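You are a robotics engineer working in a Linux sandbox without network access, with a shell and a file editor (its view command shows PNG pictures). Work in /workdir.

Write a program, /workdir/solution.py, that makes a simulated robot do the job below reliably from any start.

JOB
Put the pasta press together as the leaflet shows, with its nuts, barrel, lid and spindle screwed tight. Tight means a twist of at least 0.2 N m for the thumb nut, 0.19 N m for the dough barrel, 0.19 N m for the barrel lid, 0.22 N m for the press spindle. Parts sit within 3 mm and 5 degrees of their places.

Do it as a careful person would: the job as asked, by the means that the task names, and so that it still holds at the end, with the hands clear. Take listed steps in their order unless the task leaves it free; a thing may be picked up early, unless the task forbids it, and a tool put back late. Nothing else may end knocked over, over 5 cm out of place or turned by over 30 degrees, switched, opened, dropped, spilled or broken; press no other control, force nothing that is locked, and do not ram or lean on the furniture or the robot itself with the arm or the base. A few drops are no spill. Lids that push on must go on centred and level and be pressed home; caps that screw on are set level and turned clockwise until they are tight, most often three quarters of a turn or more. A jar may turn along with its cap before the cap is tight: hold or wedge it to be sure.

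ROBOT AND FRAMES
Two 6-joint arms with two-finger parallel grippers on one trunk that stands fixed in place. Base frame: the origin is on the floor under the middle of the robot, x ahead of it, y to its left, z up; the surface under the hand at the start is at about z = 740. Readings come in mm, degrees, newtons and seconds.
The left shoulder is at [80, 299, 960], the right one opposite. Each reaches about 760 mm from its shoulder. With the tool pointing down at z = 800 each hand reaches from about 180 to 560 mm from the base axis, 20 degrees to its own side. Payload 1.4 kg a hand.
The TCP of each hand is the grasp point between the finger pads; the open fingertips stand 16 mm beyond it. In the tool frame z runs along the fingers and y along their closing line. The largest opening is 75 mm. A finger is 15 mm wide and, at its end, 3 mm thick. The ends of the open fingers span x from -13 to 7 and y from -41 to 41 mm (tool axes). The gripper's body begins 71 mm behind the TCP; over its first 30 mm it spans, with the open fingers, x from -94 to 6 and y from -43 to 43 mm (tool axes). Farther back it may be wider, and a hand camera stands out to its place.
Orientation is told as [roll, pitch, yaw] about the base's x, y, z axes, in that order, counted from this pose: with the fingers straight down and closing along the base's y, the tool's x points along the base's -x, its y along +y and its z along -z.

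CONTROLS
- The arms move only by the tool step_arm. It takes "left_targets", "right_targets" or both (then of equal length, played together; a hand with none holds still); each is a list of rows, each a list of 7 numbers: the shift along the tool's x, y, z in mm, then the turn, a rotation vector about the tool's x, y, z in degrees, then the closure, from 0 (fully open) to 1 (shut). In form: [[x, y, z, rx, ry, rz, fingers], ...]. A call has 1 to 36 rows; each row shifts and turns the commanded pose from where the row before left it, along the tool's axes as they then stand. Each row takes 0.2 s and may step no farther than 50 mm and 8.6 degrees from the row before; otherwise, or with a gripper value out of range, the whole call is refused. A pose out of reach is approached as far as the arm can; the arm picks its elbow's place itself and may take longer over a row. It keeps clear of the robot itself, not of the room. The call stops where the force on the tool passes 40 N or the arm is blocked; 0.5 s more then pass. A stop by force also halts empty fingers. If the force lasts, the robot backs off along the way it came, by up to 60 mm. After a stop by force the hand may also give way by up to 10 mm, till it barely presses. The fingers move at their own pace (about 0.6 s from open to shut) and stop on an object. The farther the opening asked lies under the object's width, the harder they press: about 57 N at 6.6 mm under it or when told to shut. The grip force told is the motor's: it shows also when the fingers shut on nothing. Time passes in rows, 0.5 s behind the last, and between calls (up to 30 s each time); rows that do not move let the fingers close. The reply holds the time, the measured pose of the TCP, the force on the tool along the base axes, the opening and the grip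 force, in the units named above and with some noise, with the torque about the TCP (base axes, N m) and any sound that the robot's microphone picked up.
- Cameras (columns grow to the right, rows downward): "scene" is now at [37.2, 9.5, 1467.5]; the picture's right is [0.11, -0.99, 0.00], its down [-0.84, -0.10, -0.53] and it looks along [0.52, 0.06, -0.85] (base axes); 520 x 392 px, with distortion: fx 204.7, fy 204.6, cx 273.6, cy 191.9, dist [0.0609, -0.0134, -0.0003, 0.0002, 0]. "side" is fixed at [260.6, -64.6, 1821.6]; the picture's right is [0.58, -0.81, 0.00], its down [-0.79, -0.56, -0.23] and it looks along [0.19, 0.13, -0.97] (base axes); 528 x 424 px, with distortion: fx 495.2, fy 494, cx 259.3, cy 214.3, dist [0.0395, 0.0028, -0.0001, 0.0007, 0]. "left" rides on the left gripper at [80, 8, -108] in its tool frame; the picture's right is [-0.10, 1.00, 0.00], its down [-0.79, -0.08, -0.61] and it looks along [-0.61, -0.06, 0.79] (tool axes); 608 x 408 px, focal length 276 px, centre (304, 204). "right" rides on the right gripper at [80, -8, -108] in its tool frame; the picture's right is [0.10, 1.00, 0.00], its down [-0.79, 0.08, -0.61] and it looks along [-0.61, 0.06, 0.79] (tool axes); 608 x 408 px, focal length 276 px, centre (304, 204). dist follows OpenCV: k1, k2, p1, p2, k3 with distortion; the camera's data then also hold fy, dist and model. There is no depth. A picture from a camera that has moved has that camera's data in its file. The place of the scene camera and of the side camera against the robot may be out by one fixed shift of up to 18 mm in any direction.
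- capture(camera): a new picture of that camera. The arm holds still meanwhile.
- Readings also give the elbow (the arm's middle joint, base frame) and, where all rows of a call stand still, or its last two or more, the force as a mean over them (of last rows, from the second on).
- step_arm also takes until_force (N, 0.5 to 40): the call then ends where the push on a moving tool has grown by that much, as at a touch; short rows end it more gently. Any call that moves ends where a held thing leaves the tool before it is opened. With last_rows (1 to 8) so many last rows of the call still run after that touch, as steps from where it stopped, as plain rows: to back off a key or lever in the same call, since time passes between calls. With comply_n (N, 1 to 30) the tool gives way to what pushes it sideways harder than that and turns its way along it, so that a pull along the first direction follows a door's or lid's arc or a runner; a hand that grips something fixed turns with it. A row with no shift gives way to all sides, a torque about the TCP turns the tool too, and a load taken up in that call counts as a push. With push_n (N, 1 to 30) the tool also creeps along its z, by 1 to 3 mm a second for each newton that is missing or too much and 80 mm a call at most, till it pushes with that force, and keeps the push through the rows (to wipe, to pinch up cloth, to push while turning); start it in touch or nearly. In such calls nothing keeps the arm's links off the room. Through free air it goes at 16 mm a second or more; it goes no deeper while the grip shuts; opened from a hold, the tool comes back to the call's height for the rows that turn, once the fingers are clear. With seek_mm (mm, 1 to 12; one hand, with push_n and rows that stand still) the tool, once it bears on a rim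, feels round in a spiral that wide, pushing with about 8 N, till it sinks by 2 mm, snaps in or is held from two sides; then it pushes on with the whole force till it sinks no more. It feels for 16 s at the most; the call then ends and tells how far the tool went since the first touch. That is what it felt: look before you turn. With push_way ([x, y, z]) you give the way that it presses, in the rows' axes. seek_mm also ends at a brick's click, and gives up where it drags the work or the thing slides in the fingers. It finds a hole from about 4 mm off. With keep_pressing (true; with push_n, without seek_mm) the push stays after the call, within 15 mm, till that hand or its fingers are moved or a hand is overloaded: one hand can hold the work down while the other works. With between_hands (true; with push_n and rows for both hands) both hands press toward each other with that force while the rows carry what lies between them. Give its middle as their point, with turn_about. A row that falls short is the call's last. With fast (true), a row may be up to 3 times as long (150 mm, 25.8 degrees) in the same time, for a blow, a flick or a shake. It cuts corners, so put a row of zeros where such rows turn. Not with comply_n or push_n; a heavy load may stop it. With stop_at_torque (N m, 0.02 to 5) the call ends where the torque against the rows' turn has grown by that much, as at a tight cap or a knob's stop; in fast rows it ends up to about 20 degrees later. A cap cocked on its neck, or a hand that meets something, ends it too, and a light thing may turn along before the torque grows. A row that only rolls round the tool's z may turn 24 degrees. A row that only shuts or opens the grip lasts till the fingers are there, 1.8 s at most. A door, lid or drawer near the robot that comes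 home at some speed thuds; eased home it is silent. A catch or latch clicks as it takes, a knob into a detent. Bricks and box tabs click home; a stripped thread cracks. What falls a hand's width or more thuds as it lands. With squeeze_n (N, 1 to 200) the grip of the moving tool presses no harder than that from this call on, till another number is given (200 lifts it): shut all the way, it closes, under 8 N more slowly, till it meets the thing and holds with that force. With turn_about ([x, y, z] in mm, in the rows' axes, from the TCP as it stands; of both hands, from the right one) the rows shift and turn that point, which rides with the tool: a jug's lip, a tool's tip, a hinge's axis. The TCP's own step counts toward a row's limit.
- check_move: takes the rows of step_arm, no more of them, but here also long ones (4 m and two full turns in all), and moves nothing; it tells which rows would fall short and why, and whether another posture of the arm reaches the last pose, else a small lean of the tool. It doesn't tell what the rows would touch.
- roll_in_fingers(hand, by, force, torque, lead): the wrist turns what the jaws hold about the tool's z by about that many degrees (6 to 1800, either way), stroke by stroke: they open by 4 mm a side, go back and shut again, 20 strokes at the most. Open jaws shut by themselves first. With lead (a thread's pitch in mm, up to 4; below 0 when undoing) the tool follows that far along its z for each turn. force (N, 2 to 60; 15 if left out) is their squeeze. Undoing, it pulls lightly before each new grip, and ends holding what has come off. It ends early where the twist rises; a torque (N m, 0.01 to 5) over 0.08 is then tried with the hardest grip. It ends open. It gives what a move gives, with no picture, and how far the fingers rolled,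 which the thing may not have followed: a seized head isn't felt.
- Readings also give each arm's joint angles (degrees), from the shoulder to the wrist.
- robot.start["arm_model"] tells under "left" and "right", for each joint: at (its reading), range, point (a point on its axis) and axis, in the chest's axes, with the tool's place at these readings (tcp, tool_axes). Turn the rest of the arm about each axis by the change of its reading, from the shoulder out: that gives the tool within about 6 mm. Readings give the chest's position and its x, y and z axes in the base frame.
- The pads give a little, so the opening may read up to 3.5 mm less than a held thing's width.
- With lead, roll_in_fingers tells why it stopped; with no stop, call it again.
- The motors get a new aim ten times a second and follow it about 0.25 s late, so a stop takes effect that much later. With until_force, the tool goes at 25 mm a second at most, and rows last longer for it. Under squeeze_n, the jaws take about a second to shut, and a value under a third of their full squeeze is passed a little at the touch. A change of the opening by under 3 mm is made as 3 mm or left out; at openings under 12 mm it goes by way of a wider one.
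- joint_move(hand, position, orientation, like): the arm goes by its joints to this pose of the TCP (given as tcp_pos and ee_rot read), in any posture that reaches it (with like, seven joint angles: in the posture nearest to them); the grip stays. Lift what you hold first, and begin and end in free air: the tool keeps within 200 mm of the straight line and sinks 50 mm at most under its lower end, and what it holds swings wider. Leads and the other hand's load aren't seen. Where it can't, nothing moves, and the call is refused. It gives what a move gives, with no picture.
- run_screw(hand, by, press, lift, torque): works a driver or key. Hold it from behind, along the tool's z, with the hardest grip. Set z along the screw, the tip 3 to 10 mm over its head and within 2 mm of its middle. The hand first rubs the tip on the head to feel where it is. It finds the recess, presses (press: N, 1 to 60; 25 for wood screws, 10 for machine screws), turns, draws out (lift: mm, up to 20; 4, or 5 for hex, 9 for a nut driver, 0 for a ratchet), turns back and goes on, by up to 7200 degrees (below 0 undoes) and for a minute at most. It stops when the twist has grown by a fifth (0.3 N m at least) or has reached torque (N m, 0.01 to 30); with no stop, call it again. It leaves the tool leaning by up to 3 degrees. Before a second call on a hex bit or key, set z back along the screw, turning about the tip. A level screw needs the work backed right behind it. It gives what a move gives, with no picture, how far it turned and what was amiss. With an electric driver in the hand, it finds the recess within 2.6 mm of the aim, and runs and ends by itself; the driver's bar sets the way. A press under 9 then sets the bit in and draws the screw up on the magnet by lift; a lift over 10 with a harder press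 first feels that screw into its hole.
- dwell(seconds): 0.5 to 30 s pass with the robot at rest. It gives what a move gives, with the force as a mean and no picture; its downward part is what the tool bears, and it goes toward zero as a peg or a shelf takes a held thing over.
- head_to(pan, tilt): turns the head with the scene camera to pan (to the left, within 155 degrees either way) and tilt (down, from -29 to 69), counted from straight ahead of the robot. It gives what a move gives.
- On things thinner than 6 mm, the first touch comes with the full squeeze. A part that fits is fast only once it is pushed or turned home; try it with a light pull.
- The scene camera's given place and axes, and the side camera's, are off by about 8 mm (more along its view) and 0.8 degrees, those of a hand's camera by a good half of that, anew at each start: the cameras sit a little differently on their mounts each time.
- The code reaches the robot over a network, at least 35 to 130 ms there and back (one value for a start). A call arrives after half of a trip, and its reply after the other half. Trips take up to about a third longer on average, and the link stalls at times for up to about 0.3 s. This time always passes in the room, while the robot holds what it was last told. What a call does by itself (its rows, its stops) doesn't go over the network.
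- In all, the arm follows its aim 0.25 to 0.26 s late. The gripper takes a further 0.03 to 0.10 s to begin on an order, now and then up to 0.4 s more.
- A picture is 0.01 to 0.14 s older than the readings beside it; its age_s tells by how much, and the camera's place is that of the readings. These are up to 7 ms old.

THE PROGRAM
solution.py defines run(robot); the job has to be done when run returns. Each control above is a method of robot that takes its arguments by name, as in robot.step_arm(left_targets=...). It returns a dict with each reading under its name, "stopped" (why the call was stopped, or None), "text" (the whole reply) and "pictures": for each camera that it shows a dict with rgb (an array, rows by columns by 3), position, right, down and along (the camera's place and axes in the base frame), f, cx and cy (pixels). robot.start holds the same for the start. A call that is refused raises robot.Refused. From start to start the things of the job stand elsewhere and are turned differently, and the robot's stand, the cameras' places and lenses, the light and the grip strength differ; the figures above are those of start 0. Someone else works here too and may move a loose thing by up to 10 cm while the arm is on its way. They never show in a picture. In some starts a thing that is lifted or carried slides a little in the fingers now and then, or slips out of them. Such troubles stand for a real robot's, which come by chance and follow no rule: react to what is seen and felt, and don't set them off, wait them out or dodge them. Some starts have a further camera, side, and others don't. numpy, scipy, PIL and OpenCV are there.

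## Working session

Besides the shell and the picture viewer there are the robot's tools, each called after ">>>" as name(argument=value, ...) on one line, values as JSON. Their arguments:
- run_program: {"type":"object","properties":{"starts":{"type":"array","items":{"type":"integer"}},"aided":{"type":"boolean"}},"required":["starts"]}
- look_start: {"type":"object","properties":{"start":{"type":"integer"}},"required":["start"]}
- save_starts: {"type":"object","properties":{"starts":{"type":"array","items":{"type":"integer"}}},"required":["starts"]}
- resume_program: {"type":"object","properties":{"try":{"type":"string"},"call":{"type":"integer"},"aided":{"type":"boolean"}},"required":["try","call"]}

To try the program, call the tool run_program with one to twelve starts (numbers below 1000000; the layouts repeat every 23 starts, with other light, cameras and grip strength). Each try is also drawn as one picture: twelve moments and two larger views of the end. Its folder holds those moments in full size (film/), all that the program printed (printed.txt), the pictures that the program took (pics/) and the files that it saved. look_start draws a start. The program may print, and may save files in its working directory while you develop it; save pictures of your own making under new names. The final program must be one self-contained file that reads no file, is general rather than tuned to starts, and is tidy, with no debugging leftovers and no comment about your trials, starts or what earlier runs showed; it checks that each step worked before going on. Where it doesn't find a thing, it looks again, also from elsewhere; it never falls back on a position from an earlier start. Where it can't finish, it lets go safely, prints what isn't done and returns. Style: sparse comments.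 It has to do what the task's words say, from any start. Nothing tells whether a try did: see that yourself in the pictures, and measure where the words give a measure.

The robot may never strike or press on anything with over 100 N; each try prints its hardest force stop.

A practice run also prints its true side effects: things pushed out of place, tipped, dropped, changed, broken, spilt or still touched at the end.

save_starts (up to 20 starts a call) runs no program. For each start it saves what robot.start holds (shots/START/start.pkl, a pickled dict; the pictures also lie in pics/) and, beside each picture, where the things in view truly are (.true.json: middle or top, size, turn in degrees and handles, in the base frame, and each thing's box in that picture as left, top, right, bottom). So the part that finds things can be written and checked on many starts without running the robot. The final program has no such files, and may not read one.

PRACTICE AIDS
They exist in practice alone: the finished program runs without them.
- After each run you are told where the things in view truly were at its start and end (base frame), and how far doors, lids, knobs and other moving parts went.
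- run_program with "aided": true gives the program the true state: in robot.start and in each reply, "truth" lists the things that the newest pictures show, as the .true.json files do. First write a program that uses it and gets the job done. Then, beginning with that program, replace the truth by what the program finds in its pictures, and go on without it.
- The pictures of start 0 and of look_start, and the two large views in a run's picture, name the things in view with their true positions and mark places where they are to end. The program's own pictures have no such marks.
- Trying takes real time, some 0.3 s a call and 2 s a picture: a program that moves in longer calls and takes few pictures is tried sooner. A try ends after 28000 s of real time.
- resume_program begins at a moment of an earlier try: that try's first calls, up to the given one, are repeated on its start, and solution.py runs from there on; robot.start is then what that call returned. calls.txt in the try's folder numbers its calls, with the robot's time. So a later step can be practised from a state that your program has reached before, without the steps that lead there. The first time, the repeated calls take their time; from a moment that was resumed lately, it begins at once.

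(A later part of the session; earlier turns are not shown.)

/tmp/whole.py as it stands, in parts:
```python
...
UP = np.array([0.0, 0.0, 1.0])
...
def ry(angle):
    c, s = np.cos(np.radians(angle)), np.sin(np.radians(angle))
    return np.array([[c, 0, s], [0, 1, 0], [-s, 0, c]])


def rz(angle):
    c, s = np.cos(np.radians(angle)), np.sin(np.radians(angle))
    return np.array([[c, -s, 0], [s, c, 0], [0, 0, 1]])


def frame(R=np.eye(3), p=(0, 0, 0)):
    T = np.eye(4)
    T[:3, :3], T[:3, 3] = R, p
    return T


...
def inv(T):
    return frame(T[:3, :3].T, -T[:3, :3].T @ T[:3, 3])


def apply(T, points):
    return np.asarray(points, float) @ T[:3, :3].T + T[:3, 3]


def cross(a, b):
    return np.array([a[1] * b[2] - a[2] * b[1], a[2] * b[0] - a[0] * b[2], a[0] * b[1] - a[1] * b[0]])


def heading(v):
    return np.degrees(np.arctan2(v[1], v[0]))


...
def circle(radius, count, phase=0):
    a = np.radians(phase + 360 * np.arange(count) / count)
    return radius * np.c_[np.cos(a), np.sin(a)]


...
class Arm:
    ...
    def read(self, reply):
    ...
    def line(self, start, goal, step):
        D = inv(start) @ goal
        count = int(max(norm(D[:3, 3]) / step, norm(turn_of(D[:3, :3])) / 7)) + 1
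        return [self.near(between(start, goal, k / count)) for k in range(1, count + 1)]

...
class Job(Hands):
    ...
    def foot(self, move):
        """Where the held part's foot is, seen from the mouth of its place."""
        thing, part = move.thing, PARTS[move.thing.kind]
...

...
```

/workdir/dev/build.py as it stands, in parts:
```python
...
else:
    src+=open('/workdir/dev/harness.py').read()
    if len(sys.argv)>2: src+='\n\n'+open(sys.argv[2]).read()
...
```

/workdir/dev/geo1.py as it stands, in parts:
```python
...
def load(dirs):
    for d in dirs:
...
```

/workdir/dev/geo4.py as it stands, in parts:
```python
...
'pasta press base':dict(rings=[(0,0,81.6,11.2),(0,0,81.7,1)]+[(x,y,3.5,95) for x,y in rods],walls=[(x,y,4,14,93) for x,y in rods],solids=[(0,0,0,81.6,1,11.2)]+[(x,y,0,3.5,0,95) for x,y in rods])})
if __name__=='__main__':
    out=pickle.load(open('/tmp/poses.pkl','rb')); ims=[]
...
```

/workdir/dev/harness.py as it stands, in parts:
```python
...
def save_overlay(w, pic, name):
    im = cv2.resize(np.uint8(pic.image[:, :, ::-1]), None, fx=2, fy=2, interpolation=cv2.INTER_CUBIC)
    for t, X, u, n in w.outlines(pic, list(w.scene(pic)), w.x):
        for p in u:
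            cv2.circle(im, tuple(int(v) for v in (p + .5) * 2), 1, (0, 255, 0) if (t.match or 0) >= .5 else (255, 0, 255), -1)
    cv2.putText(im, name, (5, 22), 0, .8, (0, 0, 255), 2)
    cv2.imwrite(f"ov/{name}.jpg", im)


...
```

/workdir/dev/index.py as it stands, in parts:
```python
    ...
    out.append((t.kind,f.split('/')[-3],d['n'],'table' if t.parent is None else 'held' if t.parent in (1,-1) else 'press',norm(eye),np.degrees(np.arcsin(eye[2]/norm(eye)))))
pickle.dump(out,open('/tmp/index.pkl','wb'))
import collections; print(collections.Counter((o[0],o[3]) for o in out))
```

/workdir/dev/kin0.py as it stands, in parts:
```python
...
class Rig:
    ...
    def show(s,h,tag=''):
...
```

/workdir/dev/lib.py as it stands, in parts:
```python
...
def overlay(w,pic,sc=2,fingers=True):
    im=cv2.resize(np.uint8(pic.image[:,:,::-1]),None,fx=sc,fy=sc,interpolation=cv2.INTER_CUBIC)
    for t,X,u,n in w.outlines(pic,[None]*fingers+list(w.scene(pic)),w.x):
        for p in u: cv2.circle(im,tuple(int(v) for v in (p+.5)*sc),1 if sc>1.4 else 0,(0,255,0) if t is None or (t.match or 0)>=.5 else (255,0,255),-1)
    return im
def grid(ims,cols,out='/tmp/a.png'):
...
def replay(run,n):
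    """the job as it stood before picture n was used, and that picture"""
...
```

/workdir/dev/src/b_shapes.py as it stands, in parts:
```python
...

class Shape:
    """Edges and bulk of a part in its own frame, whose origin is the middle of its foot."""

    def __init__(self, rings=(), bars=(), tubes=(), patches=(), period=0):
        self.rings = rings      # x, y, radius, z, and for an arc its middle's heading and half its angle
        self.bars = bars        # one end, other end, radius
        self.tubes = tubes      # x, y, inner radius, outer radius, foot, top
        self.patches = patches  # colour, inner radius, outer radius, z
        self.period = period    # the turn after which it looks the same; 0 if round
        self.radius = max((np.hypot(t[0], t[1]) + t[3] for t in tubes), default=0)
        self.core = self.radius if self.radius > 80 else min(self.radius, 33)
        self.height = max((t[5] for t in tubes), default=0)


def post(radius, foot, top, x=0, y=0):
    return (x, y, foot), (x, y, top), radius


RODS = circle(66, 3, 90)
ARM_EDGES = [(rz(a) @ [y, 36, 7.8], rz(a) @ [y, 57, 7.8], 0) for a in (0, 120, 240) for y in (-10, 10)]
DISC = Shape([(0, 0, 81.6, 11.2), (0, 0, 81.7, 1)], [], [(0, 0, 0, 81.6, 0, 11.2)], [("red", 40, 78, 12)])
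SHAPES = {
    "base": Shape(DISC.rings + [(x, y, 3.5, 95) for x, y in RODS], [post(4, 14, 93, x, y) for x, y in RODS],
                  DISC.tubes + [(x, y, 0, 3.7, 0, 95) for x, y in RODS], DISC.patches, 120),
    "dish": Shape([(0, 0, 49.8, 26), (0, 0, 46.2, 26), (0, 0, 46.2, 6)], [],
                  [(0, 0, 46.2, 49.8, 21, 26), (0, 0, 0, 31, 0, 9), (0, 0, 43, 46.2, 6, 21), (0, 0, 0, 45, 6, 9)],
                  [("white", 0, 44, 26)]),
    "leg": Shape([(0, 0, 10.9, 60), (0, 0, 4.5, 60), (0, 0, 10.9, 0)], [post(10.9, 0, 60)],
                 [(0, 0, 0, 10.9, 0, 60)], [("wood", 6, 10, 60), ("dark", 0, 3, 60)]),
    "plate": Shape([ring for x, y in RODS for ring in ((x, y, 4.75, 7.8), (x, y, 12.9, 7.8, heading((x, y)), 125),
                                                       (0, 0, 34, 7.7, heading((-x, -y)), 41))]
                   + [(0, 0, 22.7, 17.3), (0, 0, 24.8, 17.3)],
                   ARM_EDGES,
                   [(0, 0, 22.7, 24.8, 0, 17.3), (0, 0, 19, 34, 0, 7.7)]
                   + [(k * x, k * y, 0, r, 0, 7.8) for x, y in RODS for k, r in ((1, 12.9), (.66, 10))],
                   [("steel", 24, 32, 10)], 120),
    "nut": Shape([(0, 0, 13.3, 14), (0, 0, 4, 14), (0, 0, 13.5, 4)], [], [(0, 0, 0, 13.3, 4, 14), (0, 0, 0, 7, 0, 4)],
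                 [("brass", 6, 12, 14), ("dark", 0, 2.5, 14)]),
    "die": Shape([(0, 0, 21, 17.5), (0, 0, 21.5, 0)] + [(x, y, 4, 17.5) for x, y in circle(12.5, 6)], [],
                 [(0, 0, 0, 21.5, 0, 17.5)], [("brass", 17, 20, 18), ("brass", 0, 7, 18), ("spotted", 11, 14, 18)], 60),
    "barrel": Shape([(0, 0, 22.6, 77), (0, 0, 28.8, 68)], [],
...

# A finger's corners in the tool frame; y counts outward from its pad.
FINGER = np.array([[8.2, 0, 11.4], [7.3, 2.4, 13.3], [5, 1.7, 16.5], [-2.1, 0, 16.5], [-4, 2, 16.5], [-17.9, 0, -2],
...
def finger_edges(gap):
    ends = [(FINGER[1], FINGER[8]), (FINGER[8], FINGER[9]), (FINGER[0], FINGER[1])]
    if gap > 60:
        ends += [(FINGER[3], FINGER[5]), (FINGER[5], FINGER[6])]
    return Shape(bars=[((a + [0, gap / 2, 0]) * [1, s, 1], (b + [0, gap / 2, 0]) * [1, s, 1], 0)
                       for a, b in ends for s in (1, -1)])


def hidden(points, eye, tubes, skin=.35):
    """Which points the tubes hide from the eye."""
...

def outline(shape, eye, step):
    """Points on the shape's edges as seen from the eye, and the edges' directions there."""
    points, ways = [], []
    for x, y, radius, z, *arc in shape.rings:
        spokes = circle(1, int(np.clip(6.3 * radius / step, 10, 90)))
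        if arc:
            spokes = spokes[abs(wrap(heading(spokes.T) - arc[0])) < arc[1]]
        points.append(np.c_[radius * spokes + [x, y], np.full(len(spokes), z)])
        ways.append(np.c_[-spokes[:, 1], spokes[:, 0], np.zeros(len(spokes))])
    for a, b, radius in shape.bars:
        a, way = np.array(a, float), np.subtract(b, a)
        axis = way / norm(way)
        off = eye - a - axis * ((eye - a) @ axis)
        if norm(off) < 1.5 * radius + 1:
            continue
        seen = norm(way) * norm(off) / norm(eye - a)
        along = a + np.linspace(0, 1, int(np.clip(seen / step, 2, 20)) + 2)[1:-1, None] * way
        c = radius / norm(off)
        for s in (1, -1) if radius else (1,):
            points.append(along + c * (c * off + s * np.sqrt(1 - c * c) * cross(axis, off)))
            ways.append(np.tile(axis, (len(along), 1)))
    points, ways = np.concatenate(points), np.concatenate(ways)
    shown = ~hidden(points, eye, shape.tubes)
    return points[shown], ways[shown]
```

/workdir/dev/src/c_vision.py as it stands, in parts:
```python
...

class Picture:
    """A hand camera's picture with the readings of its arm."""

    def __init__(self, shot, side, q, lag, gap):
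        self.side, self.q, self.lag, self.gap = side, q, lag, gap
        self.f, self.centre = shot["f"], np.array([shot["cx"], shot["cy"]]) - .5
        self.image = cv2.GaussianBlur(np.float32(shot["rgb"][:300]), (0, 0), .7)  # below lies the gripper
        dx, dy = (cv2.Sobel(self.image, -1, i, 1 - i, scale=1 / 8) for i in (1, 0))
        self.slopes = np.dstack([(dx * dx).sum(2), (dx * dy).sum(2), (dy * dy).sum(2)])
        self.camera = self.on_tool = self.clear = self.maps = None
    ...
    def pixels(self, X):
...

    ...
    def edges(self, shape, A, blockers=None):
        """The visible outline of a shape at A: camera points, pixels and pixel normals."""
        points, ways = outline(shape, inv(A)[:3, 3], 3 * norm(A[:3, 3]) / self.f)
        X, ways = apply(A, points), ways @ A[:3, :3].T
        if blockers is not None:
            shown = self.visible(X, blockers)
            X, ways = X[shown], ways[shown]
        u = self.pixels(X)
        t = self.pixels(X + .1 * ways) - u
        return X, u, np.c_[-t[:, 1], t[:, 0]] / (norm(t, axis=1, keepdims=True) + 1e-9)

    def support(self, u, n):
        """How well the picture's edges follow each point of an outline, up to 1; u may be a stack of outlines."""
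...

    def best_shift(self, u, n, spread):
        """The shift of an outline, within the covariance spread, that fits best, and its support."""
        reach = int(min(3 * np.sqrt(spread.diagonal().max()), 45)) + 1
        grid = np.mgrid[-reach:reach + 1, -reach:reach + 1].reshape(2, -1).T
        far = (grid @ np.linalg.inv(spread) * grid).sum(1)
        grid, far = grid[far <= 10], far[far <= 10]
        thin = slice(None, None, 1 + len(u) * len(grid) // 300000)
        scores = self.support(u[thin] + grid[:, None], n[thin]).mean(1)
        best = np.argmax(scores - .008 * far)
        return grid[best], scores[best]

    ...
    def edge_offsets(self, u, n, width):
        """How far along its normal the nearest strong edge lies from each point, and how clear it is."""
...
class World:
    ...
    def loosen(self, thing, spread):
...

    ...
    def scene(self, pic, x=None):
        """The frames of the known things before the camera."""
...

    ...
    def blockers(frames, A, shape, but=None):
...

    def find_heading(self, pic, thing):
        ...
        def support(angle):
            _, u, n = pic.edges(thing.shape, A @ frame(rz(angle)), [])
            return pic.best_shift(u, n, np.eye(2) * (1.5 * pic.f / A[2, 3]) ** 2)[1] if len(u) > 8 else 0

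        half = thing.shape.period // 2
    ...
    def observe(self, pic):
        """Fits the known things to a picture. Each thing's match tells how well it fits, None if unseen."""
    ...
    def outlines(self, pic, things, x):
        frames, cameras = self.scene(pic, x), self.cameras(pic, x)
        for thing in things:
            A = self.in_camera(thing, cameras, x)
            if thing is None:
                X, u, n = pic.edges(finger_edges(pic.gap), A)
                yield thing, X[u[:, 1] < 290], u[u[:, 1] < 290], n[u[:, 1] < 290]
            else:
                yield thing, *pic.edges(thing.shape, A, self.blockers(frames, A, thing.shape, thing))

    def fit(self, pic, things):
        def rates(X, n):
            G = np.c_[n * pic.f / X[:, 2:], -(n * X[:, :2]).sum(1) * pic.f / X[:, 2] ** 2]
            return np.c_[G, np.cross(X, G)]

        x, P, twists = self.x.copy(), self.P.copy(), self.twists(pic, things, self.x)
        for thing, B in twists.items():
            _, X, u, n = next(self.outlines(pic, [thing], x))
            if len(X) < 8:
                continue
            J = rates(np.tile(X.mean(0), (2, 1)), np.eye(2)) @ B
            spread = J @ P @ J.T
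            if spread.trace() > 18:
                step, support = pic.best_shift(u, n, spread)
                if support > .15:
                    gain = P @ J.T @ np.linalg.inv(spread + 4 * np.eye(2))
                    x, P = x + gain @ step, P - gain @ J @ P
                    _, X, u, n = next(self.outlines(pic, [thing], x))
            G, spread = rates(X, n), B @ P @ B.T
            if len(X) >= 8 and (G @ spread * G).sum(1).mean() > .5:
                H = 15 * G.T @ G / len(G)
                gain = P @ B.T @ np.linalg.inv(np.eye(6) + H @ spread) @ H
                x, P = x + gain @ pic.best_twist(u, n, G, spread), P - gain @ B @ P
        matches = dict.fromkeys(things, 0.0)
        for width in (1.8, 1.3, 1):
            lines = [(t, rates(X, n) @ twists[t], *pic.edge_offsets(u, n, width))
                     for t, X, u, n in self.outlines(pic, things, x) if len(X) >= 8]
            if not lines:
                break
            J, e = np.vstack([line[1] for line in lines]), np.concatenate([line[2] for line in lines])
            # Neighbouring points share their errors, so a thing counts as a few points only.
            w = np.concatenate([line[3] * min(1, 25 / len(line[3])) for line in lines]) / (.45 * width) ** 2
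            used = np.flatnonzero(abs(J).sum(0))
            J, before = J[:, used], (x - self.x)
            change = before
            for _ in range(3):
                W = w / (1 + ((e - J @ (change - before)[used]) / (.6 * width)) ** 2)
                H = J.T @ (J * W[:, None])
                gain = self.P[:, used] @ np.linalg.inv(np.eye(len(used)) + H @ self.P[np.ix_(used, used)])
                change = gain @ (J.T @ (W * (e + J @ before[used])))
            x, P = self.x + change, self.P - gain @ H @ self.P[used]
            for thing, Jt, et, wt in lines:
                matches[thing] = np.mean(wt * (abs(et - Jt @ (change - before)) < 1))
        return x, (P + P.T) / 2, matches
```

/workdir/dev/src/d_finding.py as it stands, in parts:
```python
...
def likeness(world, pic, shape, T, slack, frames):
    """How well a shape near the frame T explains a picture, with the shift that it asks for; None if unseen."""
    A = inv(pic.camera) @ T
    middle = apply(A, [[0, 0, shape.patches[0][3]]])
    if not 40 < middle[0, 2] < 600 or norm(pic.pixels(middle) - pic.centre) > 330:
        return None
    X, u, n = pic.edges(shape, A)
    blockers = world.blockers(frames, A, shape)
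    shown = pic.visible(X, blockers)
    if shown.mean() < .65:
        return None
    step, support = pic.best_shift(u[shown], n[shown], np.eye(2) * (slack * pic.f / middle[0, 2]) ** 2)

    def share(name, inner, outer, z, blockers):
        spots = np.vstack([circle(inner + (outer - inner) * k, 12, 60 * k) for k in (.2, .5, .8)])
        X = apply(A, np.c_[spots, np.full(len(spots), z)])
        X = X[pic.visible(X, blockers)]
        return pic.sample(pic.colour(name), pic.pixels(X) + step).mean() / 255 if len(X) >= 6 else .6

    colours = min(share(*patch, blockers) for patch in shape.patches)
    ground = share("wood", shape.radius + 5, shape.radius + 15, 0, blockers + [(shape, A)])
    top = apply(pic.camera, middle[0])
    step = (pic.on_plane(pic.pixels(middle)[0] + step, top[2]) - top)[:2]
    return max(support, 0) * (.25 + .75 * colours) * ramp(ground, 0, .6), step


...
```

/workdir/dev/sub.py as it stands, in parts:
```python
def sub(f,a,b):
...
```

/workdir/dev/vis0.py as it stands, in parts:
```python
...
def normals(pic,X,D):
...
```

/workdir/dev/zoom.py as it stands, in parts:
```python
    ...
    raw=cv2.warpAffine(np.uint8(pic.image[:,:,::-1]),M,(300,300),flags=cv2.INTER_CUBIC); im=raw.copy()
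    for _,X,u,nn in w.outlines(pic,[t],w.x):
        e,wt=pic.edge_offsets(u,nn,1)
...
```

View /tmp/a.png

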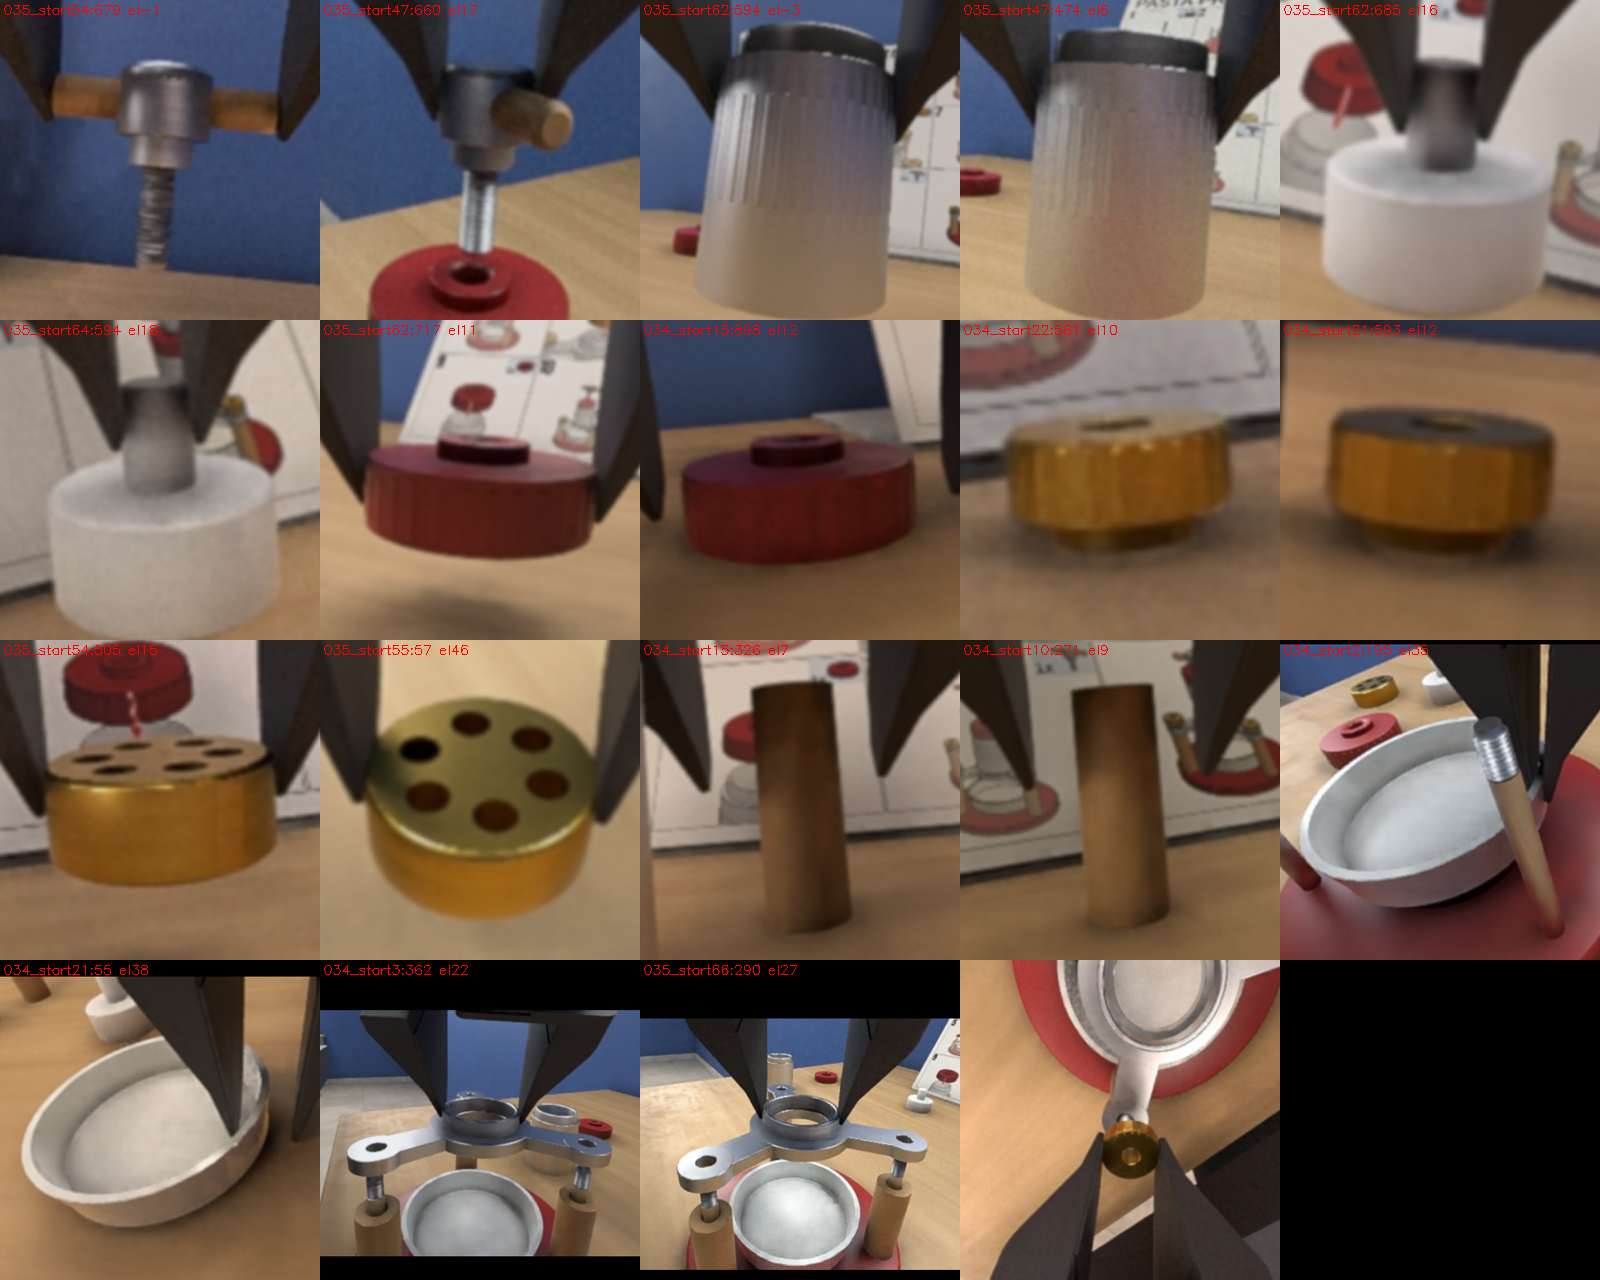

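```bash
cd /workdir/dev; cp -r src src_bak3; cat sub.py; cat > e.py <<'E'
from sub import sub
s=open('src/b_shapes.py').read()
a=s.index('class Shape:'); b=s.index("# A finger's corners")
s=s[:a]+'''class Shape:
    """Edges and bulk of a part in its own frame, whose origin is the middle of its foot."""

    def __init__(self, edges, tubes=(), patches=(), period=0):
        self.edges = edges
        self.tubes = tubes      # x, y, inner radius, outer radius, foot, top
        self.patches = patches  # colour, inner radius, outer radius, z
        self.period = period    # the turn after which it looks the same; 0 if round
        self.radius = max((np.hypot(t[0], t[1]) + t[3] for t in tubes), default=0)
        self.core = self.radius if self.radius > 80 else min(self.radius, 33)
        self.height = max((t[5] for t in tubes), default=0)


# Edges. One that often does not show is faint: its absence counts for little.
Ring = namedtuple("Ring", "radius z sure x y axes half", defaults=[1, 0, 0, np.eye(3), 181])
Bar = namedtuple("Bar", "a b radius sure", defaults=[0, 1])
FAINT = .25


def post(radius, foot, top, sure=1, x=0, y=0):
    return Bar((x, y, foot), (x, y, top), radius, sure)


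RODS = circle(66, 3, 90)
HOLES = circle(12.5, 6)
DISC = Shape([Ring(81.6, 11.2), Ring(81.7, 1)], [(0, 0, 0, 81.6, 0, 11.2)], [("red", 40, 78, 12)])
SHAPES = {
    "base": Shape(DISC.edges + [e for x, y in RODS for e in (Ring(3.5, 95, 1, x, y), post(4, 14, 93, 1, x, y))],
                  DISC.tubes + [(x, y, 0, 3.7, 0, 95) for x, y in RODS], DISC.patches, 120),
    "dish": Shape([Ring(49.8, 26), Ring(46.2, 26), Ring(46.2, 6)],
                  [(0, 0, 46.2, 49.8, 21, 26), (0, 0, 0, 31, 0, 9), (0, 0, 43, 46.2, 6, 21), (0, 0, 0, 45, 6, 9)],
                  [("white", 0, 44, 26)]),
    "leg": Shape([Ring(10.9, 60), Ring(4.5, 60), Ring(10.9, 0), Ring(4.5, 0), post(10.9, 0, 60)],
                 [(0, 0, 0, 10.9, 0, 60)], [("wood", 6, 10, 60), ("dark", 0, 3, 60)]),
    "plate": Shape([Ring(22.7, 17.3), Ring(24.8, 17.3)]
                   + [e for (x, y), R in zip(RODS, (rz(90), rz(210), rz(330))) for e in (
                       Ring(4.75, 7.8, 1, x, y), Ring(12.9, 7.8, 1, x, y, R, 125), Ring(34, 7.7, 1, 0, 0, R @ rz(180), 41),
                       Bar(R @ [36, 10, 7.8], R @ [57, 10, 7.8]), Bar(R @ [36, -10, 7.8], R @ [57, -10, 7.8]))],
                   [(0, 0, 22.7, 24.8, 0, 17.3), (0, 0, 19, 34, 0, 7.7)]
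                   + [(k * x, k * y, 0, r, 0, 7.8) for x, y in RODS for k, r in ((1, 12.9), (.66, 10))],
                   [("steel", 24, 32, 10)], 120),
    "nut": Shape([Ring(13.3, 14), Ring(4, 14), Ring(13.5, 4), Ring(8.7, 0, FAINT), Ring(4, 0), post(13.5, 4, 14, FAINT)],
                 [(0, 0, 0, 13.3, 4, 14), (0, 0, 0, 8.7, 0, 4)], [("brass", 6, 12, 14), ("dark", 0, 2.5, 14)]),
    "die": Shape([Ring(21, 17.5), Ring(21.5, 0), post(21.7, 0, 17, FAINT)] + [Ring(4, 17.5, 1, x, y) for x, y in HOLES],
                 [(0, 0, 0, 21.5, 0, 17.5)], [("brass", 17, 20, 18), ("brass", 0, 7, 18), ("spotted", 11, 14, 18)], 60),
    "barrel": Shape([Ring(22.6, 77), Ring(25.2, 77, FAINT), Ring(28.8, 68), Ring(28.6, 0, FAINT), Ring(25.5, 0, FAINT),
                     post(28.7, 0, 68, FAINT), post(25.4, 68, 77, FAINT)],
                    [(0, 0, 22.6, 25.2, 8, 77), (0, 0, 25.2, 28.7, 0, 68)],
                    [("steel", 23, 26, 77), ("dark", 0, 19, 77)]),
    "piston": Shape([Ring(21.8, 19.3), Ring(22, 0), Ring(6.5, 41), post(7, 20, 40), post(22, 0, 19, FAINT)],
                    [(0, 0, 0, 21.8, 0, 19.3), (0, 0, 0, 6.5, 0, 41)], [("white", 0, 19, 20)]),
    "lid": Shape([Ring(29, 16), Ring(29, 0), Ring(5.2, 21), Ring(11.5, 21, FAINT), Ring(11.5, 16, FAINT), Ring(25.5, 0, FAINT),
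                  post(29, 0, 16, FAINT)],
                 [(0, 0, 0, 29, 0, 16), (0, 0, 0, 11.5, 0, 21)], [("red", 8, 26, 16)]),
    "spindle": Shape([Ring(11.8, 55), Ring(13, 36, FAINT), Ring(8.5, 28, FAINT), Ring(4.5, 0, FAINT), post(13, 36, 54, FAINT),
                      post(8.5, 28, 36, FAINT), post(4.5, 1, 28)]
                     + [e for s in (1, -1) for e in (Bar((13 * s, 0, 44), (32 * s, 0, 44), 6), Ring(5.5, 44, FAINT, 33 * s, 0, ry(90)))],
                     [(0, 0, 0, 4.3, 0, 28), (0, 0, 0, 8.5, 28, 36), (0, 0, 0, 12.8, 36, 53), (0, 0, 0, 11.8, 53, 55)]
                     + [(x, 0, 0, 5.5, 39, 49) for x in (-27, -17, 17, 27)], [("steel", 0, 10, 55)], 180),
    "holder": Shape([Ring(5.7, 30), Ring(27.6, 28.5), Ring(27.6, 0)], [(0, 0, 0, 27.6, 0, 28.5)],
                    [("wood", 9, 25, 30), ("dark", 0, 3.5, 30)]),
}

'''+s[b:]
s=s.replace('''    return Shape(bars=[((a + [0, gap / 2, 0]) * [1, s, 1], (b + [0, gap / 2, 0]) * [1, s, 1], 0)
                       for a, b in ends for s in (1, -1)])''','''    return Shape([Bar(*(np.array(pair) + [0, gap / 2, 0]) * [1, s, 1]) for pair in ends for s in (1, -1)])''')
a=s.index('def outline(')
s=s[:a]+'''def trace(edge, eye, step):
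    """Points about a step apart on an edge as seen from the eye, and its directions there."""
    if isinstance(edge, Ring):
        spokes = circle(1, int(np.clip(6.3 * edge.radius / step, 10, 90)))
        spokes = spokes[abs(heading(spokes.T)) < edge.half]
        return edge.radius * spokes @ edge.axes.T[:2] + [edge.x, edge.y, edge.z], spokes[:, ::-1] * [-1, 1] @ edge.axes.T[:2]
    a, way = np.array(edge.a, float), np.subtract(edge.b, edge.a)
    axis = way / norm(way)
    off = eye - a - axis * ((eye - a) @ axis)
    if norm(off) < 1.5 * edge.radius + 1:
        return np.zeros((2, 0, 3))
    count = np.clip(norm(way) * norm(off) / norm(eye - a) / step, 2, 20)
    along, c = a + np.linspace(0, 1, int(count) + 2)[1:-1, None] * way, edge.radius / norm(off)
    points = np.vstack([along + c * (c * off + s * np.sqrt(1 - c * c) * cross(axis, off)) for s in (1, -1)[:1 + (c > 0)]])
    return points, np.tile(axis, (len(points), 1))


def outline(shape, eye, step):
    """The points of a shape's edges that the eye sees, their directions, and how sure they are to show."""
    points, ways = zip(*(trace(edge, eye, step) for edge in shape.edges))
    sure = np.repeat([edge.sure for edge in shape.edges], [len(p) for p in points])
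    points, ways = np.concatenate(points), np.concatenate(ways)
    shown = ~hidden(points, eye, shape.tubes)
    return points[shown], ways[shown], sure[shown]
'''
open('src/b_shapes.py','w').write(s)

sub('c_vision','''class Picture:
''','''def graded(fits, sure):
    """The mean of how well each point of an outline fits; faint points count where they show."""
    return fits.sum(-1) / np.maximum(fits, sure).sum(-1)


class Picture:
''')
sub('c_vision','''        """The visible outline of a shape at A: camera points, pixels and pixel normals."""
        points, ways = outline(''','''        """The visible outline of a shape at A: camera points, pixels, pixel normals and sureness."""
        points, ways, sure = outline(''')
sub('c_vision','X, ways = X[shown], ways[shown]','X, ways, sure = X[shown], ways[shown], sure[shown]')
sub('c_vision','(norm(t, axis=1, keepdims=True) + 1e-9)','(norm(t, axis=1, keepdims=True) + 1e-9), sure')
sub('c_vision','def best_shift(self, u, n, spread):','def best_shift(self, u, n, sure, spread):')
sub('c_vision','scores = self.support(u[thin] + grid[:, None], n[thin]).mean(1)','scores = graded(self.support(u[thin] + grid[:, None], n[thin]), sure[thin])')
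sub('c_vision','''            _, u, n = pic.edges(thing.shape, A @ frame(rz(angle)), [])
            return pic.best_shift(u, n, np.eye(2) * (1.5 * pic.f / A[2, 3]) ** 2)[1] if len(u) > 8 else 0
''','''            _, u, n, sure = pic.edges(thing.shape, A @ frame(rz(angle)), [])
            return pic.best_shift(u, n, sure, np.eye(2) * (1.5 * pic.f / A[2, 3]) ** 2)[1] if len(u) > 8 else 0
''')
sub('c_vision','''                X, u, n = pic.edges(finger_edges(pic.gap), A)
                yield thing, X[u[:, 1] < 290], u[u[:, 1] < 290], n[u[:, 1] < 290]
''','''                edges = pic.edges(finger_edges(pic.gap), A)
                yield thing, *(values[edges[1][:, 1] < 290] for values in edges)
''')
s=open('src/c_vision.py').read()
s=s.replace('_, X, u, n = next(','_, X, u, n, sure = next(').replace('pic.best_shift(u, n, spread)','pic.best_shift(u, n, sure, spread)')
s=s.replace('''*pic.edge_offsets(u, n, width))
                     for t, X, u, n in''','''*pic.edge_offsets(u, n, width), sure)
                     for t, X, u, n, sure in''')
s=s.replace('np.concatenate([line[3] * min(1, 25 / len(line[3])) for line in lines])','np.concatenate([line[3] * line[4] ** .5 * min(1, 25 / line[4].sum()) for line in lines])')
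s=s.replace('''            for thing, Jt, et, wt in lines:
                matches[thing] = np.mean(wt * (abs(et - Jt @ (change - before)) < 1))''','''            for thing, Jt, et, wt, sure in lines:
                matches[thing] = graded(wt * (abs(et - Jt @ (change - before)) < 1), sure)''')
open('src/c_vision.py','w').write(s)
sub('d_finding','X, u, n = pic.edges(shape, A)','X, u, n, sure = pic.edges(shape, A)')
sub('d_finding','if shown.mean() < .65:','if np.average(shown, weights=sure) < .65:')
sub('d_finding','pic.best_shift(u[shown], n[shown], np.eye(2)','pic.best_shift(u[shown], n[shown], sure[shown], np.eye(2)')
for f in ('harness.py','lib.py','zoom.py'):
    s=open(f).read(); s=s.replace('t, X, u, n in w.outlines','t, X, u, n, _ in w.outlines').replace('t,X,u,n in w.outlines','t,X,u,n,_ in w.outlines').replace('_,X,u,nn in w.outlines','_,X,u,nn,_s in w.outlines'); open(f,'w').write(s)
E
python e.py; cat > cal2.py <<'E'
"""cal2.py kind... : per edge: share matched, and the change of radius and height that the pictures ask for"""
from lib import *
I=pickle.load(open('/tmp/index.pkl','rb'))
def views(kind,most=70):
    c=[o for o in I if o[0]==kind and o[4]<200 and not (o[1]=='035_start52' and o[2]>300) and not(o[1] in('035_start57','035_start59') and o[3]!='table' and kind=='barrel')]
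    c.sort(key=lambda o:o[5]); low=[o for o in c if o[5]<40]; hi=[o for o in c if o[5]>=40]
    return low[::max(1,2*len(low)//most)]+hi[::max(1,2*len(hi)//most)]
def fitted(o):
    job,pic=replay(o[1],o[2]); w=job.world; t=job.busy
    w.loosen(t,[.7,.7,0,0,0,3*(t.shape.period>0)] if o[3]=='table' else [.7,.7,1,1,1,2*(t.shape.period>0)]); w.observe(pic); return job,pic,t
if __name__=='__main__':
  for kind in sys.argv[1:]:
    sh=SHAPES[kind]; R=[[] for e in sh.edges]; M=[]
    for o in views(kind):
        job,pic,t=fitted(o); w=job.world; M.append(t.match or 0)
        if (t.match or 0)<.55: continue
        fr=w.scene(pic); A=fr[t]; eye=inv(A)[:3,3]
        for i,e in enumerate(sh.edges):
            one=Shape([e],sh.tubes); X,u,n,_=pic.edges(one,A,w.blockers(fr,A,sh,t))
            if len(X)<2: continue
            P=apply(inv(A),X)
            if isinstance(e,Ring): rad=(P-[e.x,e.y,e.z])/e.radius; ax=np.tile(e.axes[:,2],(len(P),1))
            else:
                a=np.array(e.a,float); ax=np.subtract(e.b,e.a); ax=ax/norm(ax); rad=P-a-np.outer((P-a)@ax,ax); rad/=norm(rad,axis=1,keepdims=True)+1e-9; ax=np.tile(UP,(len(P),1))
            J=np.c_[tuple(((pic.pixels(apply(A,P+.1*d))-u)*n).sum(1)*10 for d in (rad,ax))]
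            off,wt=pic.edge_offsets(u,n,1.3); R[i].append(np.c_[J,off,wt,np.full(len(u),len(M))])
    print(kind,len(M),'match',np.percentile(M,[0,5,20,50]).round(2))
    for e,r in zip(sh.edges,R):
        if not r: continue
        per=[np.mean(x[:,3]*(abs(x[:,2])<1)) for x in r]; r=np.vstack(r); d=np.zeros(2)
        for _ in range(8):
            W=r[:,3]/(1+((r[:,2]-r[:,:2]@d)/.6)**2); d=np.linalg.solve(r[:,:2].T@(r[:,:2]*W[:,None])+3*np.eye(2),r[:,:2].T@(W*r[:,2]))
        print('   ',type(e).__name__,e[:4] if isinstance(e,Ring) else (tuple(np.round(e.a,1)),tuple(np.round(e.b,1)),*e[2:]),'n',len(r),'seen',np.percentile(per,[10,50]).round(2),'after',np.mean(r[:,3]*(abs(r[:,2]-r[:,:2]@d)<1)).round(2),'dr,dz',d)
E
(python cal2.py spindle barrel nut lid > /tmp/c1.txt & python cal2.py piston die dish leg > /tmp/c2.txt; wait); cat /tmp/c1.txt /tmp/c2.txt
```

```text
def sub(f,a,b):
    f=f if f.startswith('/') else '/workdir/dev/'+(f if '.' in f else 'src/'+f+'.py')
    s=open(f).read(); assert s.count(a)==1,(f,s.count(a),a); open(f,'w').write(s.replace(a,b))
spindle 103 match [0.17 0.59 0.72 0.79]
    Ring (11.8, 55, 1, 0) n 2978 seen [0.72 0.87] after 0.84 dr,dz [-0.08  0.04]
    Ring (13, 36, 0.25, 0) n 1289 seen [0.02 0.42] after 0.63 dr,dz [ 0.38 -0.28]
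    Ring (8.5, 28, 0.25, 0) n 670 seen [0.   0.32] after 0.67 dr,dz [ 0.56 -0.29]
    Ring (4.5, 0, 0.25, 0) n 670 seen [0.11 0.38] after 0.57 dr,dz [-0.36  0.4 ]
    Bar ((0, 0, 36), (0, 0, 54), 13, 0.25) n 456 seen [0.4  0.69] after 0.76 dr,dz [0.31 0.  ]
    Bar ((0, 0, 28), (0, 0, 36), 8.5, 0.25) n 68 seen [0.2 0.5] after 0.38 dr,dz [0.19 0.  ]
    Bar ((0, 0, 1), (0, 0, 28), 4.5, 1) n 878 seen [0.54 0.84] after 0.82 dr,dz [0.08 0.  ]
    Bar ((13, 0, 44), (32, 0, 44), 6, 1) n 541 seen [0.21 0.72] after 0.66 dr,dz [-0.    0.39]
    Ring (5.5, 44, 0.25, 33) n 961 seen [0.03 0.37] after 0.43 dr,dz [ 0.15 -0.06]
    Bar ((-13, 0, 44), (-32, 0, 44), 6, 1) n 856 seen [0.27 0.87] after 0.76 dr,dz [0.04 0.36]
    Ring (5.5, 44, 0.25, -33) n 1360 seen [0.06 0.22] after 0.27 dr,dz [-0.3   0.18]
barrel 96 match [0.67 0.72 0.81 0.88]
    Ring (22.6, 77, 1, 0) n 5447 seen [0.7  0.85] after 0.83 dr,dz [0.07 0.05]
    Ring (25.2, 77, 0.25, 0) n 6158 seen [0.63 0.75] after 0.77 dr,dz [-0.24  0.07]
    Ring (28.8, 68, 1, 0) n 3919 seen [0.43 0.88] after 0.8 dr,dz [-0.11 -0.25]
    Ring (28.6, 0, 0.25, 0) n 3660 seen [0.25 0.55] after 0.54 dr,dz [0.01 0.13]
    Ring (25.5, 0, 0.25, 0) n 231 seen [0.09 0.44] after 0.63 dr,dz [0.77 0.03]
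    Bar ((0, 0, 0), (0, 0, 68), 28.7, 0.25) n 2887 seen [0.35 0.66] after 0.68 dr,dz [ 0.25 -0.  ]
    Bar ((0, 0, 68), (0, 0, 77), 25.4, 0.25) n 439 seen [0.5 1. ] after 0.84 dr,dz [-0.1 -0. ]
nut 82 match [0.   0.83 0.88 0.92]
    Ring (13.3, 14, 1, 0) n 3109 seen [0.84 0.94] after 0.91 dr,dz [-0.04  0.01]
    Ring (4, 14, 1, 0) n 1150 seen [0.64 0.93] after 0.9 dr,dz [ 0.19 -0.2 ]
    Ring (13.5, 4, 1, 0) n 1716 seen [0.81 0.94] after 0.92 dr,dz [0.01 0.12]
    Ring (8.7, 0, 0.25, 0) n 543 seen [0.79 1.  ] after 0.93 dr,dz [0.21 0.04]
    Bar ((0, 0, 4), (0, 0, 14), 13.5, 0.25) n 315 seen [0.53 0.83] after 0.82 dr,dz [ 0.23 -0.  ]
lid 93 match [0.81 0.84 0.88 0.91]
    Ring (29, 16, 1, 0) n 6739 seen [0.81 0.91] after 0.91 dr,dz [-0.05  0.08]
    Ring (29, 0, 1, 0) n 3799 seen [0.86 0.96] after 0.94 dr,dz [-0.13 -0.26]
    Ring (5.2, 21, 1, 0) n 1702 seen [0.53 0.78] after 0.81 dr,dz [ 0.3  -0.11]
    Ring (11.5, 21, 0.25, 0) n 3816 seen [0.46 0.63] after 0.75 dr,dz [0.4  0.08]
    Ring (11.5, 16, 0.25, 0) n 2090 seen [0.6  0.88] after 0.85 dr,dz [0.25 0.34]
    Bar ((0, 0, 0), (0, 0, 16), 29, 0.25) n 710 seen [0.76 1.  ] after 0.92 dr,dz [0.05 0.  ]
piston 80 match [0.68 0.75 0.8  0.86]
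    Ring (21.8, 19.3, 1, 0) n 4664 seen [0.84 0.94] after 0.92 dr,dz [0.04 0.07]
    Ring (22, 0, 1, 0) n 3077 seen [0.71 0.87] after 0.85 dr,dz [0.06 0.07]
    Ring (6.5, 41, 1, 0) n 1039 seen [0.08 0.43] after 0.74 dr,dz [-0.42 -0.65]
    Bar ((0, 0, 20), (0, 0, 40), 7, 1) n 482 seen [0.62 0.95] after 0.85 dr,dz [-0.01 -0.  ]
    Bar ((0, 0, 0), (0, 0, 19), 22, 0.25) n 1122 seen [0.71 0.9 ] after 0.89 dr,dz [-0.03 -0.  ]
die 45 match [0.48 0.54 0.77 0.9 ]
    Ring (21, 17.5, 1, 0) n 2490 seen [0.8  0.91] after 0.89 dr,dz [-0.02 -0.04]
    Ring (21.5, 0, 1, 0) n 1486 seen [0.79 0.9 ] after 0.89 dr,dz [ 0.03 -0.01]
    Bar ((0, 0, 0), (0, 0, 17), 21.7, 0.25) n 247 seen [0.67 0.97] after 0.89 dr,dz [0.01 0.  ]
    Ring (4, 17.5, 1, 12.5) n 560 seen [0.52 1.  ] after 0.88 dr,dz [-0.03  0.13]
    Ring (4, 17.5, 1, 6.250000000000002) n 560 seen [0.41 1.  ] after 0.88 dr,dz [-0.01  0.05]
    Ring (4, 17.5, 1, -6.249999999999997) n 560 seen [0.3  0.92] after 0.8 dr,dz [ 0.   -0.03]
    Ring (4, 17.5, 1, -12.5) n 560 seen [0.27 1.  ] after 0.8 dr,dz [-0.02  0.01]
    Ring (4, 17.5, 1, -6.250000000000005) n 560 seen [0.31 1.  ] after 0.85 dr,dz [-0.02  0.05]
    Ring (4, 17.5, 1, 6.250000000000002) n 560 seen [0.35 1.  ] after 0.85 dr,dz [-0.03  0.14]
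dish 91 match [0.64 0.81 0.91 0.96]
    Ring (49.8, 26, 1, 0) n 6122 seen [0.97 1.  ] after 0.99 dr,dz [-0.03  0.05]
    Ring (46.2, 26, 1, 0) n 6166 seen [0.72 0.91] after 0.87 dr,dz [ 0.08 -0.03]
    Ring (46.2, 6, 1, 0) n 2585 seen [0.93 1.  ] after 0.98 dr,dz [-0.29 -0.55]
leg 73 match [0.38 0.74 0.82 0.9 ]
    Ring (10.9, 60, 1, 0) n 1681 seen [0.7  0.93] after 0.9 dr,dz [-0.04  0.07]
    Ring (4.5, 60, 1, 0) n 1019 seen [0.65 0.93] after 0.91 dr,dz [-0.01 -0.22]
    Ring (10.9, 0, 1, 0) n 1417 seen [0.68 0.91] after 0.88 dr,dz [-0.    0.02]
    Bar ((0, 0, 0), (0, 0, 60), 10.9, 1) n 1827 seen [0.71 0.95] after 0.89 dr,dz [ 0.02 -0.  ]
```

```bash
cd /workdir/dev; cat > e.py <<'E'
from sub import sub
B='b_shapes'
sub(B,'Shape([Ring(49.8, 26), Ring(46.2, 26), Ring(46.2, 6)],','Shape([Ring(49.8, 26), Ring(46.3, 26, FAINT), Ring(45.9, 5.4)],')
sub(B,'Ring(13.3, 14), Ring(4, 14), Ring(13.5, 4), Ring(8.7, 0, FAINT), Ring(4, 0), post(13.5, 4, 14, FAINT)','Ring(13.3, 14), Ring(4.2, 13.8), Ring(13.5, 4.1), Ring(8.9, 0), Ring(4.2, 0), post(13.7, 4, 14, FAINT)')
sub(B,'''Ring(22.6, 77), Ring(25.2, 77, FAINT), Ring(28.8, 68), Ring(28.6, 0, FAINT), Ring(25.5, 0, FAINT),
                     post(28.7, 0, 68, FAINT), post(25.4, 68, 77, FAINT)],
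                    [(0, 0, 22.6, 25.2, 8, 77), (0, 0, 25.2, 28.7, 0, 68)]''','''Ring(22.7, 77), Ring(24.9, 77), Ring(28.7, 67.7, FAINT), Ring(28.6, 0, FAINT), Ring(26, 0, FAINT),
                     post(29, 0, 68, FAINT), post(25.3, 68, 77, FAINT)],
                    [(0, 0, 22.7, 25, 8, 77), (0, 0, 25, 28.7, 0, 67.7)]''')
sub(B,'Ring(6.5, 41), post(7, 20, 40), post(22, 0, 19, FAINT)','Ring(6, 40.3, FAINT), post(7, 20, 40), post(22, 0, 19)')
sub(B,'(0, 0, 0, 6.5, 0, 41)','(0, 0, 0, 6.5, 0, 40.3)')
sub(B,'''Ring(29, 16), Ring(29, 0), Ring(5.2, 21), Ring(11.5, 21, FAINT), Ring(11.5, 16, FAINT), Ring(25.5, 0, FAINT),
                  post(29, 0, 16, FAINT)],
                 [(0, 0, 0, 29, 0, 16), (0, 0, 0, 11.5, 0, 21)]''','''Ring(29, 16), Ring(28.9, 0), Ring(5.5, 21), Ring(12, 21.2, FAINT), Ring(11.9, 16.4, FAINT),
                  Ring(25.5, 0, FAINT), post(29, 0, 16)],
                 [(0, 0, 0, 29, 0, 16), (0, 0, 0, 12, 0, 21)]''')
sub(B,'''Ring(11.8, 55), Ring(13, 36, FAINT), Ring(8.5, 28, FAINT), Ring(4.5, 0, FAINT), post(13, 36, 54, FAINT),
                      post(8.5, 28, 36, FAINT), post(4.5, 1, 28)]
                     + [e for s in (1, -1) for e in (Bar((13 * s, 0, 44), (32 * s, 0, 44), 6), Ring(5.5, 44, FAINT, 33 * s, 0, ry(90)))],
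                     [(0, 0, 0, 4.3, 0, 28), (0, 0, 0, 8.5, 28, 36), (0, 0, 0, 12.8, 36, 53), (0, 0, 0, 11.8, 53, 55)]''','''Ring(11.7, 55), Ring(13.3, 35.6, FAINT), Ring(9, 27.6, FAINT), Ring(4.1, .4, FAINT),
                      post(13.3, 36, 54, FAINT), post(8.9, 28, 36, FAINT), post(4.6, 1, 28)]
                     + [Bar((13 * s, 0, 44.5), (32 * s, 0, 44.5), 6) for s in (1, -1)]
                     + [Ring(5.5, 44.5, FAINT, 32.5 * s, 0, ry(90)) for s in (1, -1)],
                     [(0, 0, 0, 4.3, 0, 28), (0, 0, 0, 9, 27.6, 36), (0, 0, 0, 13, 35.6, 53), (0, 0, 0, 11.7, 53, 55)]''')
sub(B,'[(x, 0, 0, 5.5, 39, 49) for x in (-27, -17, 17, 27)]','[(x, 0, 0, 5.5, 39.5, 49.5) for x in (-27, -17, 17, 27)]')
sub('cal2.py','print(\'   \',type(e)','if kind!="die": print(\'   \',type(e)')
sub('cal2.py',"ax=np.tile(e.axes[:,2],(len(P),1))","ax=np.tile(e.axes[:,2]*(np.sign(e.x) if e.axes[2,2]<.5 else 1),(len(P),1))")
E
python e.py; (python cal2.py spindle dish > /tmp/c1.txt & python cal2.py barrel piston lid > /tmp/c2.txt; wait); cat /tmp/c1.txt /tmp/c2.txt;  python zoom.py spindle 035_start63:718 035_start63:720 035_start64:728 035_start47:746 035_start54:676
```

```text
spindle 103 match [0.18 0.62 0.8  0.86]
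    Ring (11.7, 55, 1, 0) n 3093 seen [0.71 0.91] after 0.87 dr,dz [-0.02 -0.01]
    Ring (13.3, 35.6, 0.25, 0) n 1430 seen [0.37 0.64] after 0.68 dr,dz [ 0.14 -0.34]
    Ring (9, 27.6, 0.25, 0) n 767 seen [0.36 0.75] after 0.7 dr,dz [-0.04 -0.3 ]
    Ring (4.1, 0.4, 0.25, 0) n 536 seen [0.3  0.71] after 0.72 dr,dz [0.07 0.49]
    Bar ((0, 0, 36), (0, 0, 54), 13.3, 0.25) n 479 seen [0.58 0.88] after 0.84 dr,dz [0.12 0.  ]
    Bar ((0, 0, 28), (0, 0, 36), 8.9, 0.25) n 80 seen [0.16 0.5 ] after 0.58 dr,dz [0.04 0.  ]
    Bar ((0, 0, 1), (0, 0, 28), 4.6, 1) n 923 seen [0.6  0.85] after 0.85 dr,dz [0.07 0.  ]
    Bar ((13.0, 0.0, 44.5), (32.0, 0.0, 44.5), 6, 1) n 639 seen [0.21 0.8 ] after 0.7 dr,dz [-0.   0.3]
    Bar ((-13.0, 0.0, 44.5), (-32.0, 0.0, 44.5), 6, 1) n 916 seen [0.14 0.89] after 0.81 dr,dz [0.02 0.24]
    Ring (5.5, 44.5, 0.25, 32.5) n 994 seen [0.04 0.37] after 0.49 dr,dz [ 0.37 -0.7 ]
    Ring (5.5, 44.5, 0.25, -32.5) n 1383 seen [0.09 0.29] after 0.4 dr,dz [ 0.26 -0.8 ]
dish 91 match [0.79 0.93 0.98 0.99]
    Ring (49.8, 26, 1, 0) n 6120 seen [0.97 1.  ] after 0.99 dr,dz [-0.01  0.03]
    Ring (46.3, 26, 0.25, 0) n 6156 seen [0.72 0.9 ] after 0.87 dr,dz [ 0.01 -0.05]
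    Ring (45.9, 5.4, 1, 0) n 2588 seen [0.94 1.  ] after 0.98 dr,dz [ 0.01 -0.02]
barrel 96 match [0.67 0.76 0.82 0.89]
    Ring (22.7, 77, 1, 0) n 5446 seen [0.73 0.85] after 0.84 dr,dz [0.05 0.02]
    Ring (24.9, 77, 1, 0) n 6114 seen [0.65 0.83] after 0.83 dr,dz [-0.11  0.04]
    Ring (28.7, 67.7, 0.25, 0) n 3944 seen [0.46 0.87] after 0.83 dr,dz [-0.   -0.26]
    Ring (28.6, 0, 0.25, 0) n 3672 seen [0.29 0.59] after 0.58 dr,dz [0.06 0.14]
    Bar ((0, 0, 0), (0, 0, 68), 29, 0.25) n 2888 seen [0.5  0.75] after 0.7 dr,dz [ 0.04 -0.  ]
    Bar ((0, 0, 68), (0, 0, 77), 25.3, 0.25) n 457 seen [0.45 0.97] after 0.84 dr,dz [0.04 0.  ]
piston 80 match [0.76 0.82 0.86 0.9 ]
    Ring (21.8, 19.3, 1, 0) n 4671 seen [0.85 0.94] after 0.92 dr,dz [0.04 0.03]
    Ring (22, 0, 1, 0) n 3079 seen [0.71 0.86] after 0.85 dr,dz [0.05 0.05]
    Ring (6, 40.3, 0.25, 0) n 996 seen [0.58 0.88] after 0.81 dr,dz [ 0.07 -0.07]
    Bar ((0, 0, 20), (0, 0, 40), 7, 1) n 480 seen [0.66 0.95] after 0.85 dr,dz [-0.02  0.  ]
    Bar ((0, 0, 0), (0, 0, 19), 22, 1) n 1124 seen [0.72 0.91] after 0.89 dr,dz [-0.04 -0.  ]
lid 93 match [0.78 0.85 0.89 0.92]
    Ring (29, 16, 1, 0) n 6714 seen [0.78 0.89] after 0.9 dr,dz [-0.05  0.1 ]
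    Ring (28.9, 0, 1, 0) n 3744 seen [0.86 0.98] after 0.95 dr,dz [-0.08 -0.22]
    Ring (5.5, 21, 1, 0) n 1805 seen [0.6  0.81] after 0.82 dr,dz [ 0.02 -0.08]
    Ring (12, 21.2, 0.25, 0) n 3990 seen [0.55 0.78] after 0.77 dr,dz [-0.03 -0.06]
    Ring (11.9, 16.4, 0.25, 0) n 2107 seen [0.66 0.9 ] after 0.87 dr,dz [-0.08  0.03]
    Bar ((0, 0, 0), (0, 0, 16), 29, 1) n 713 seen [0.8 1. ] after 0.92 dr,dz [ 0.04 -0.  ]
```

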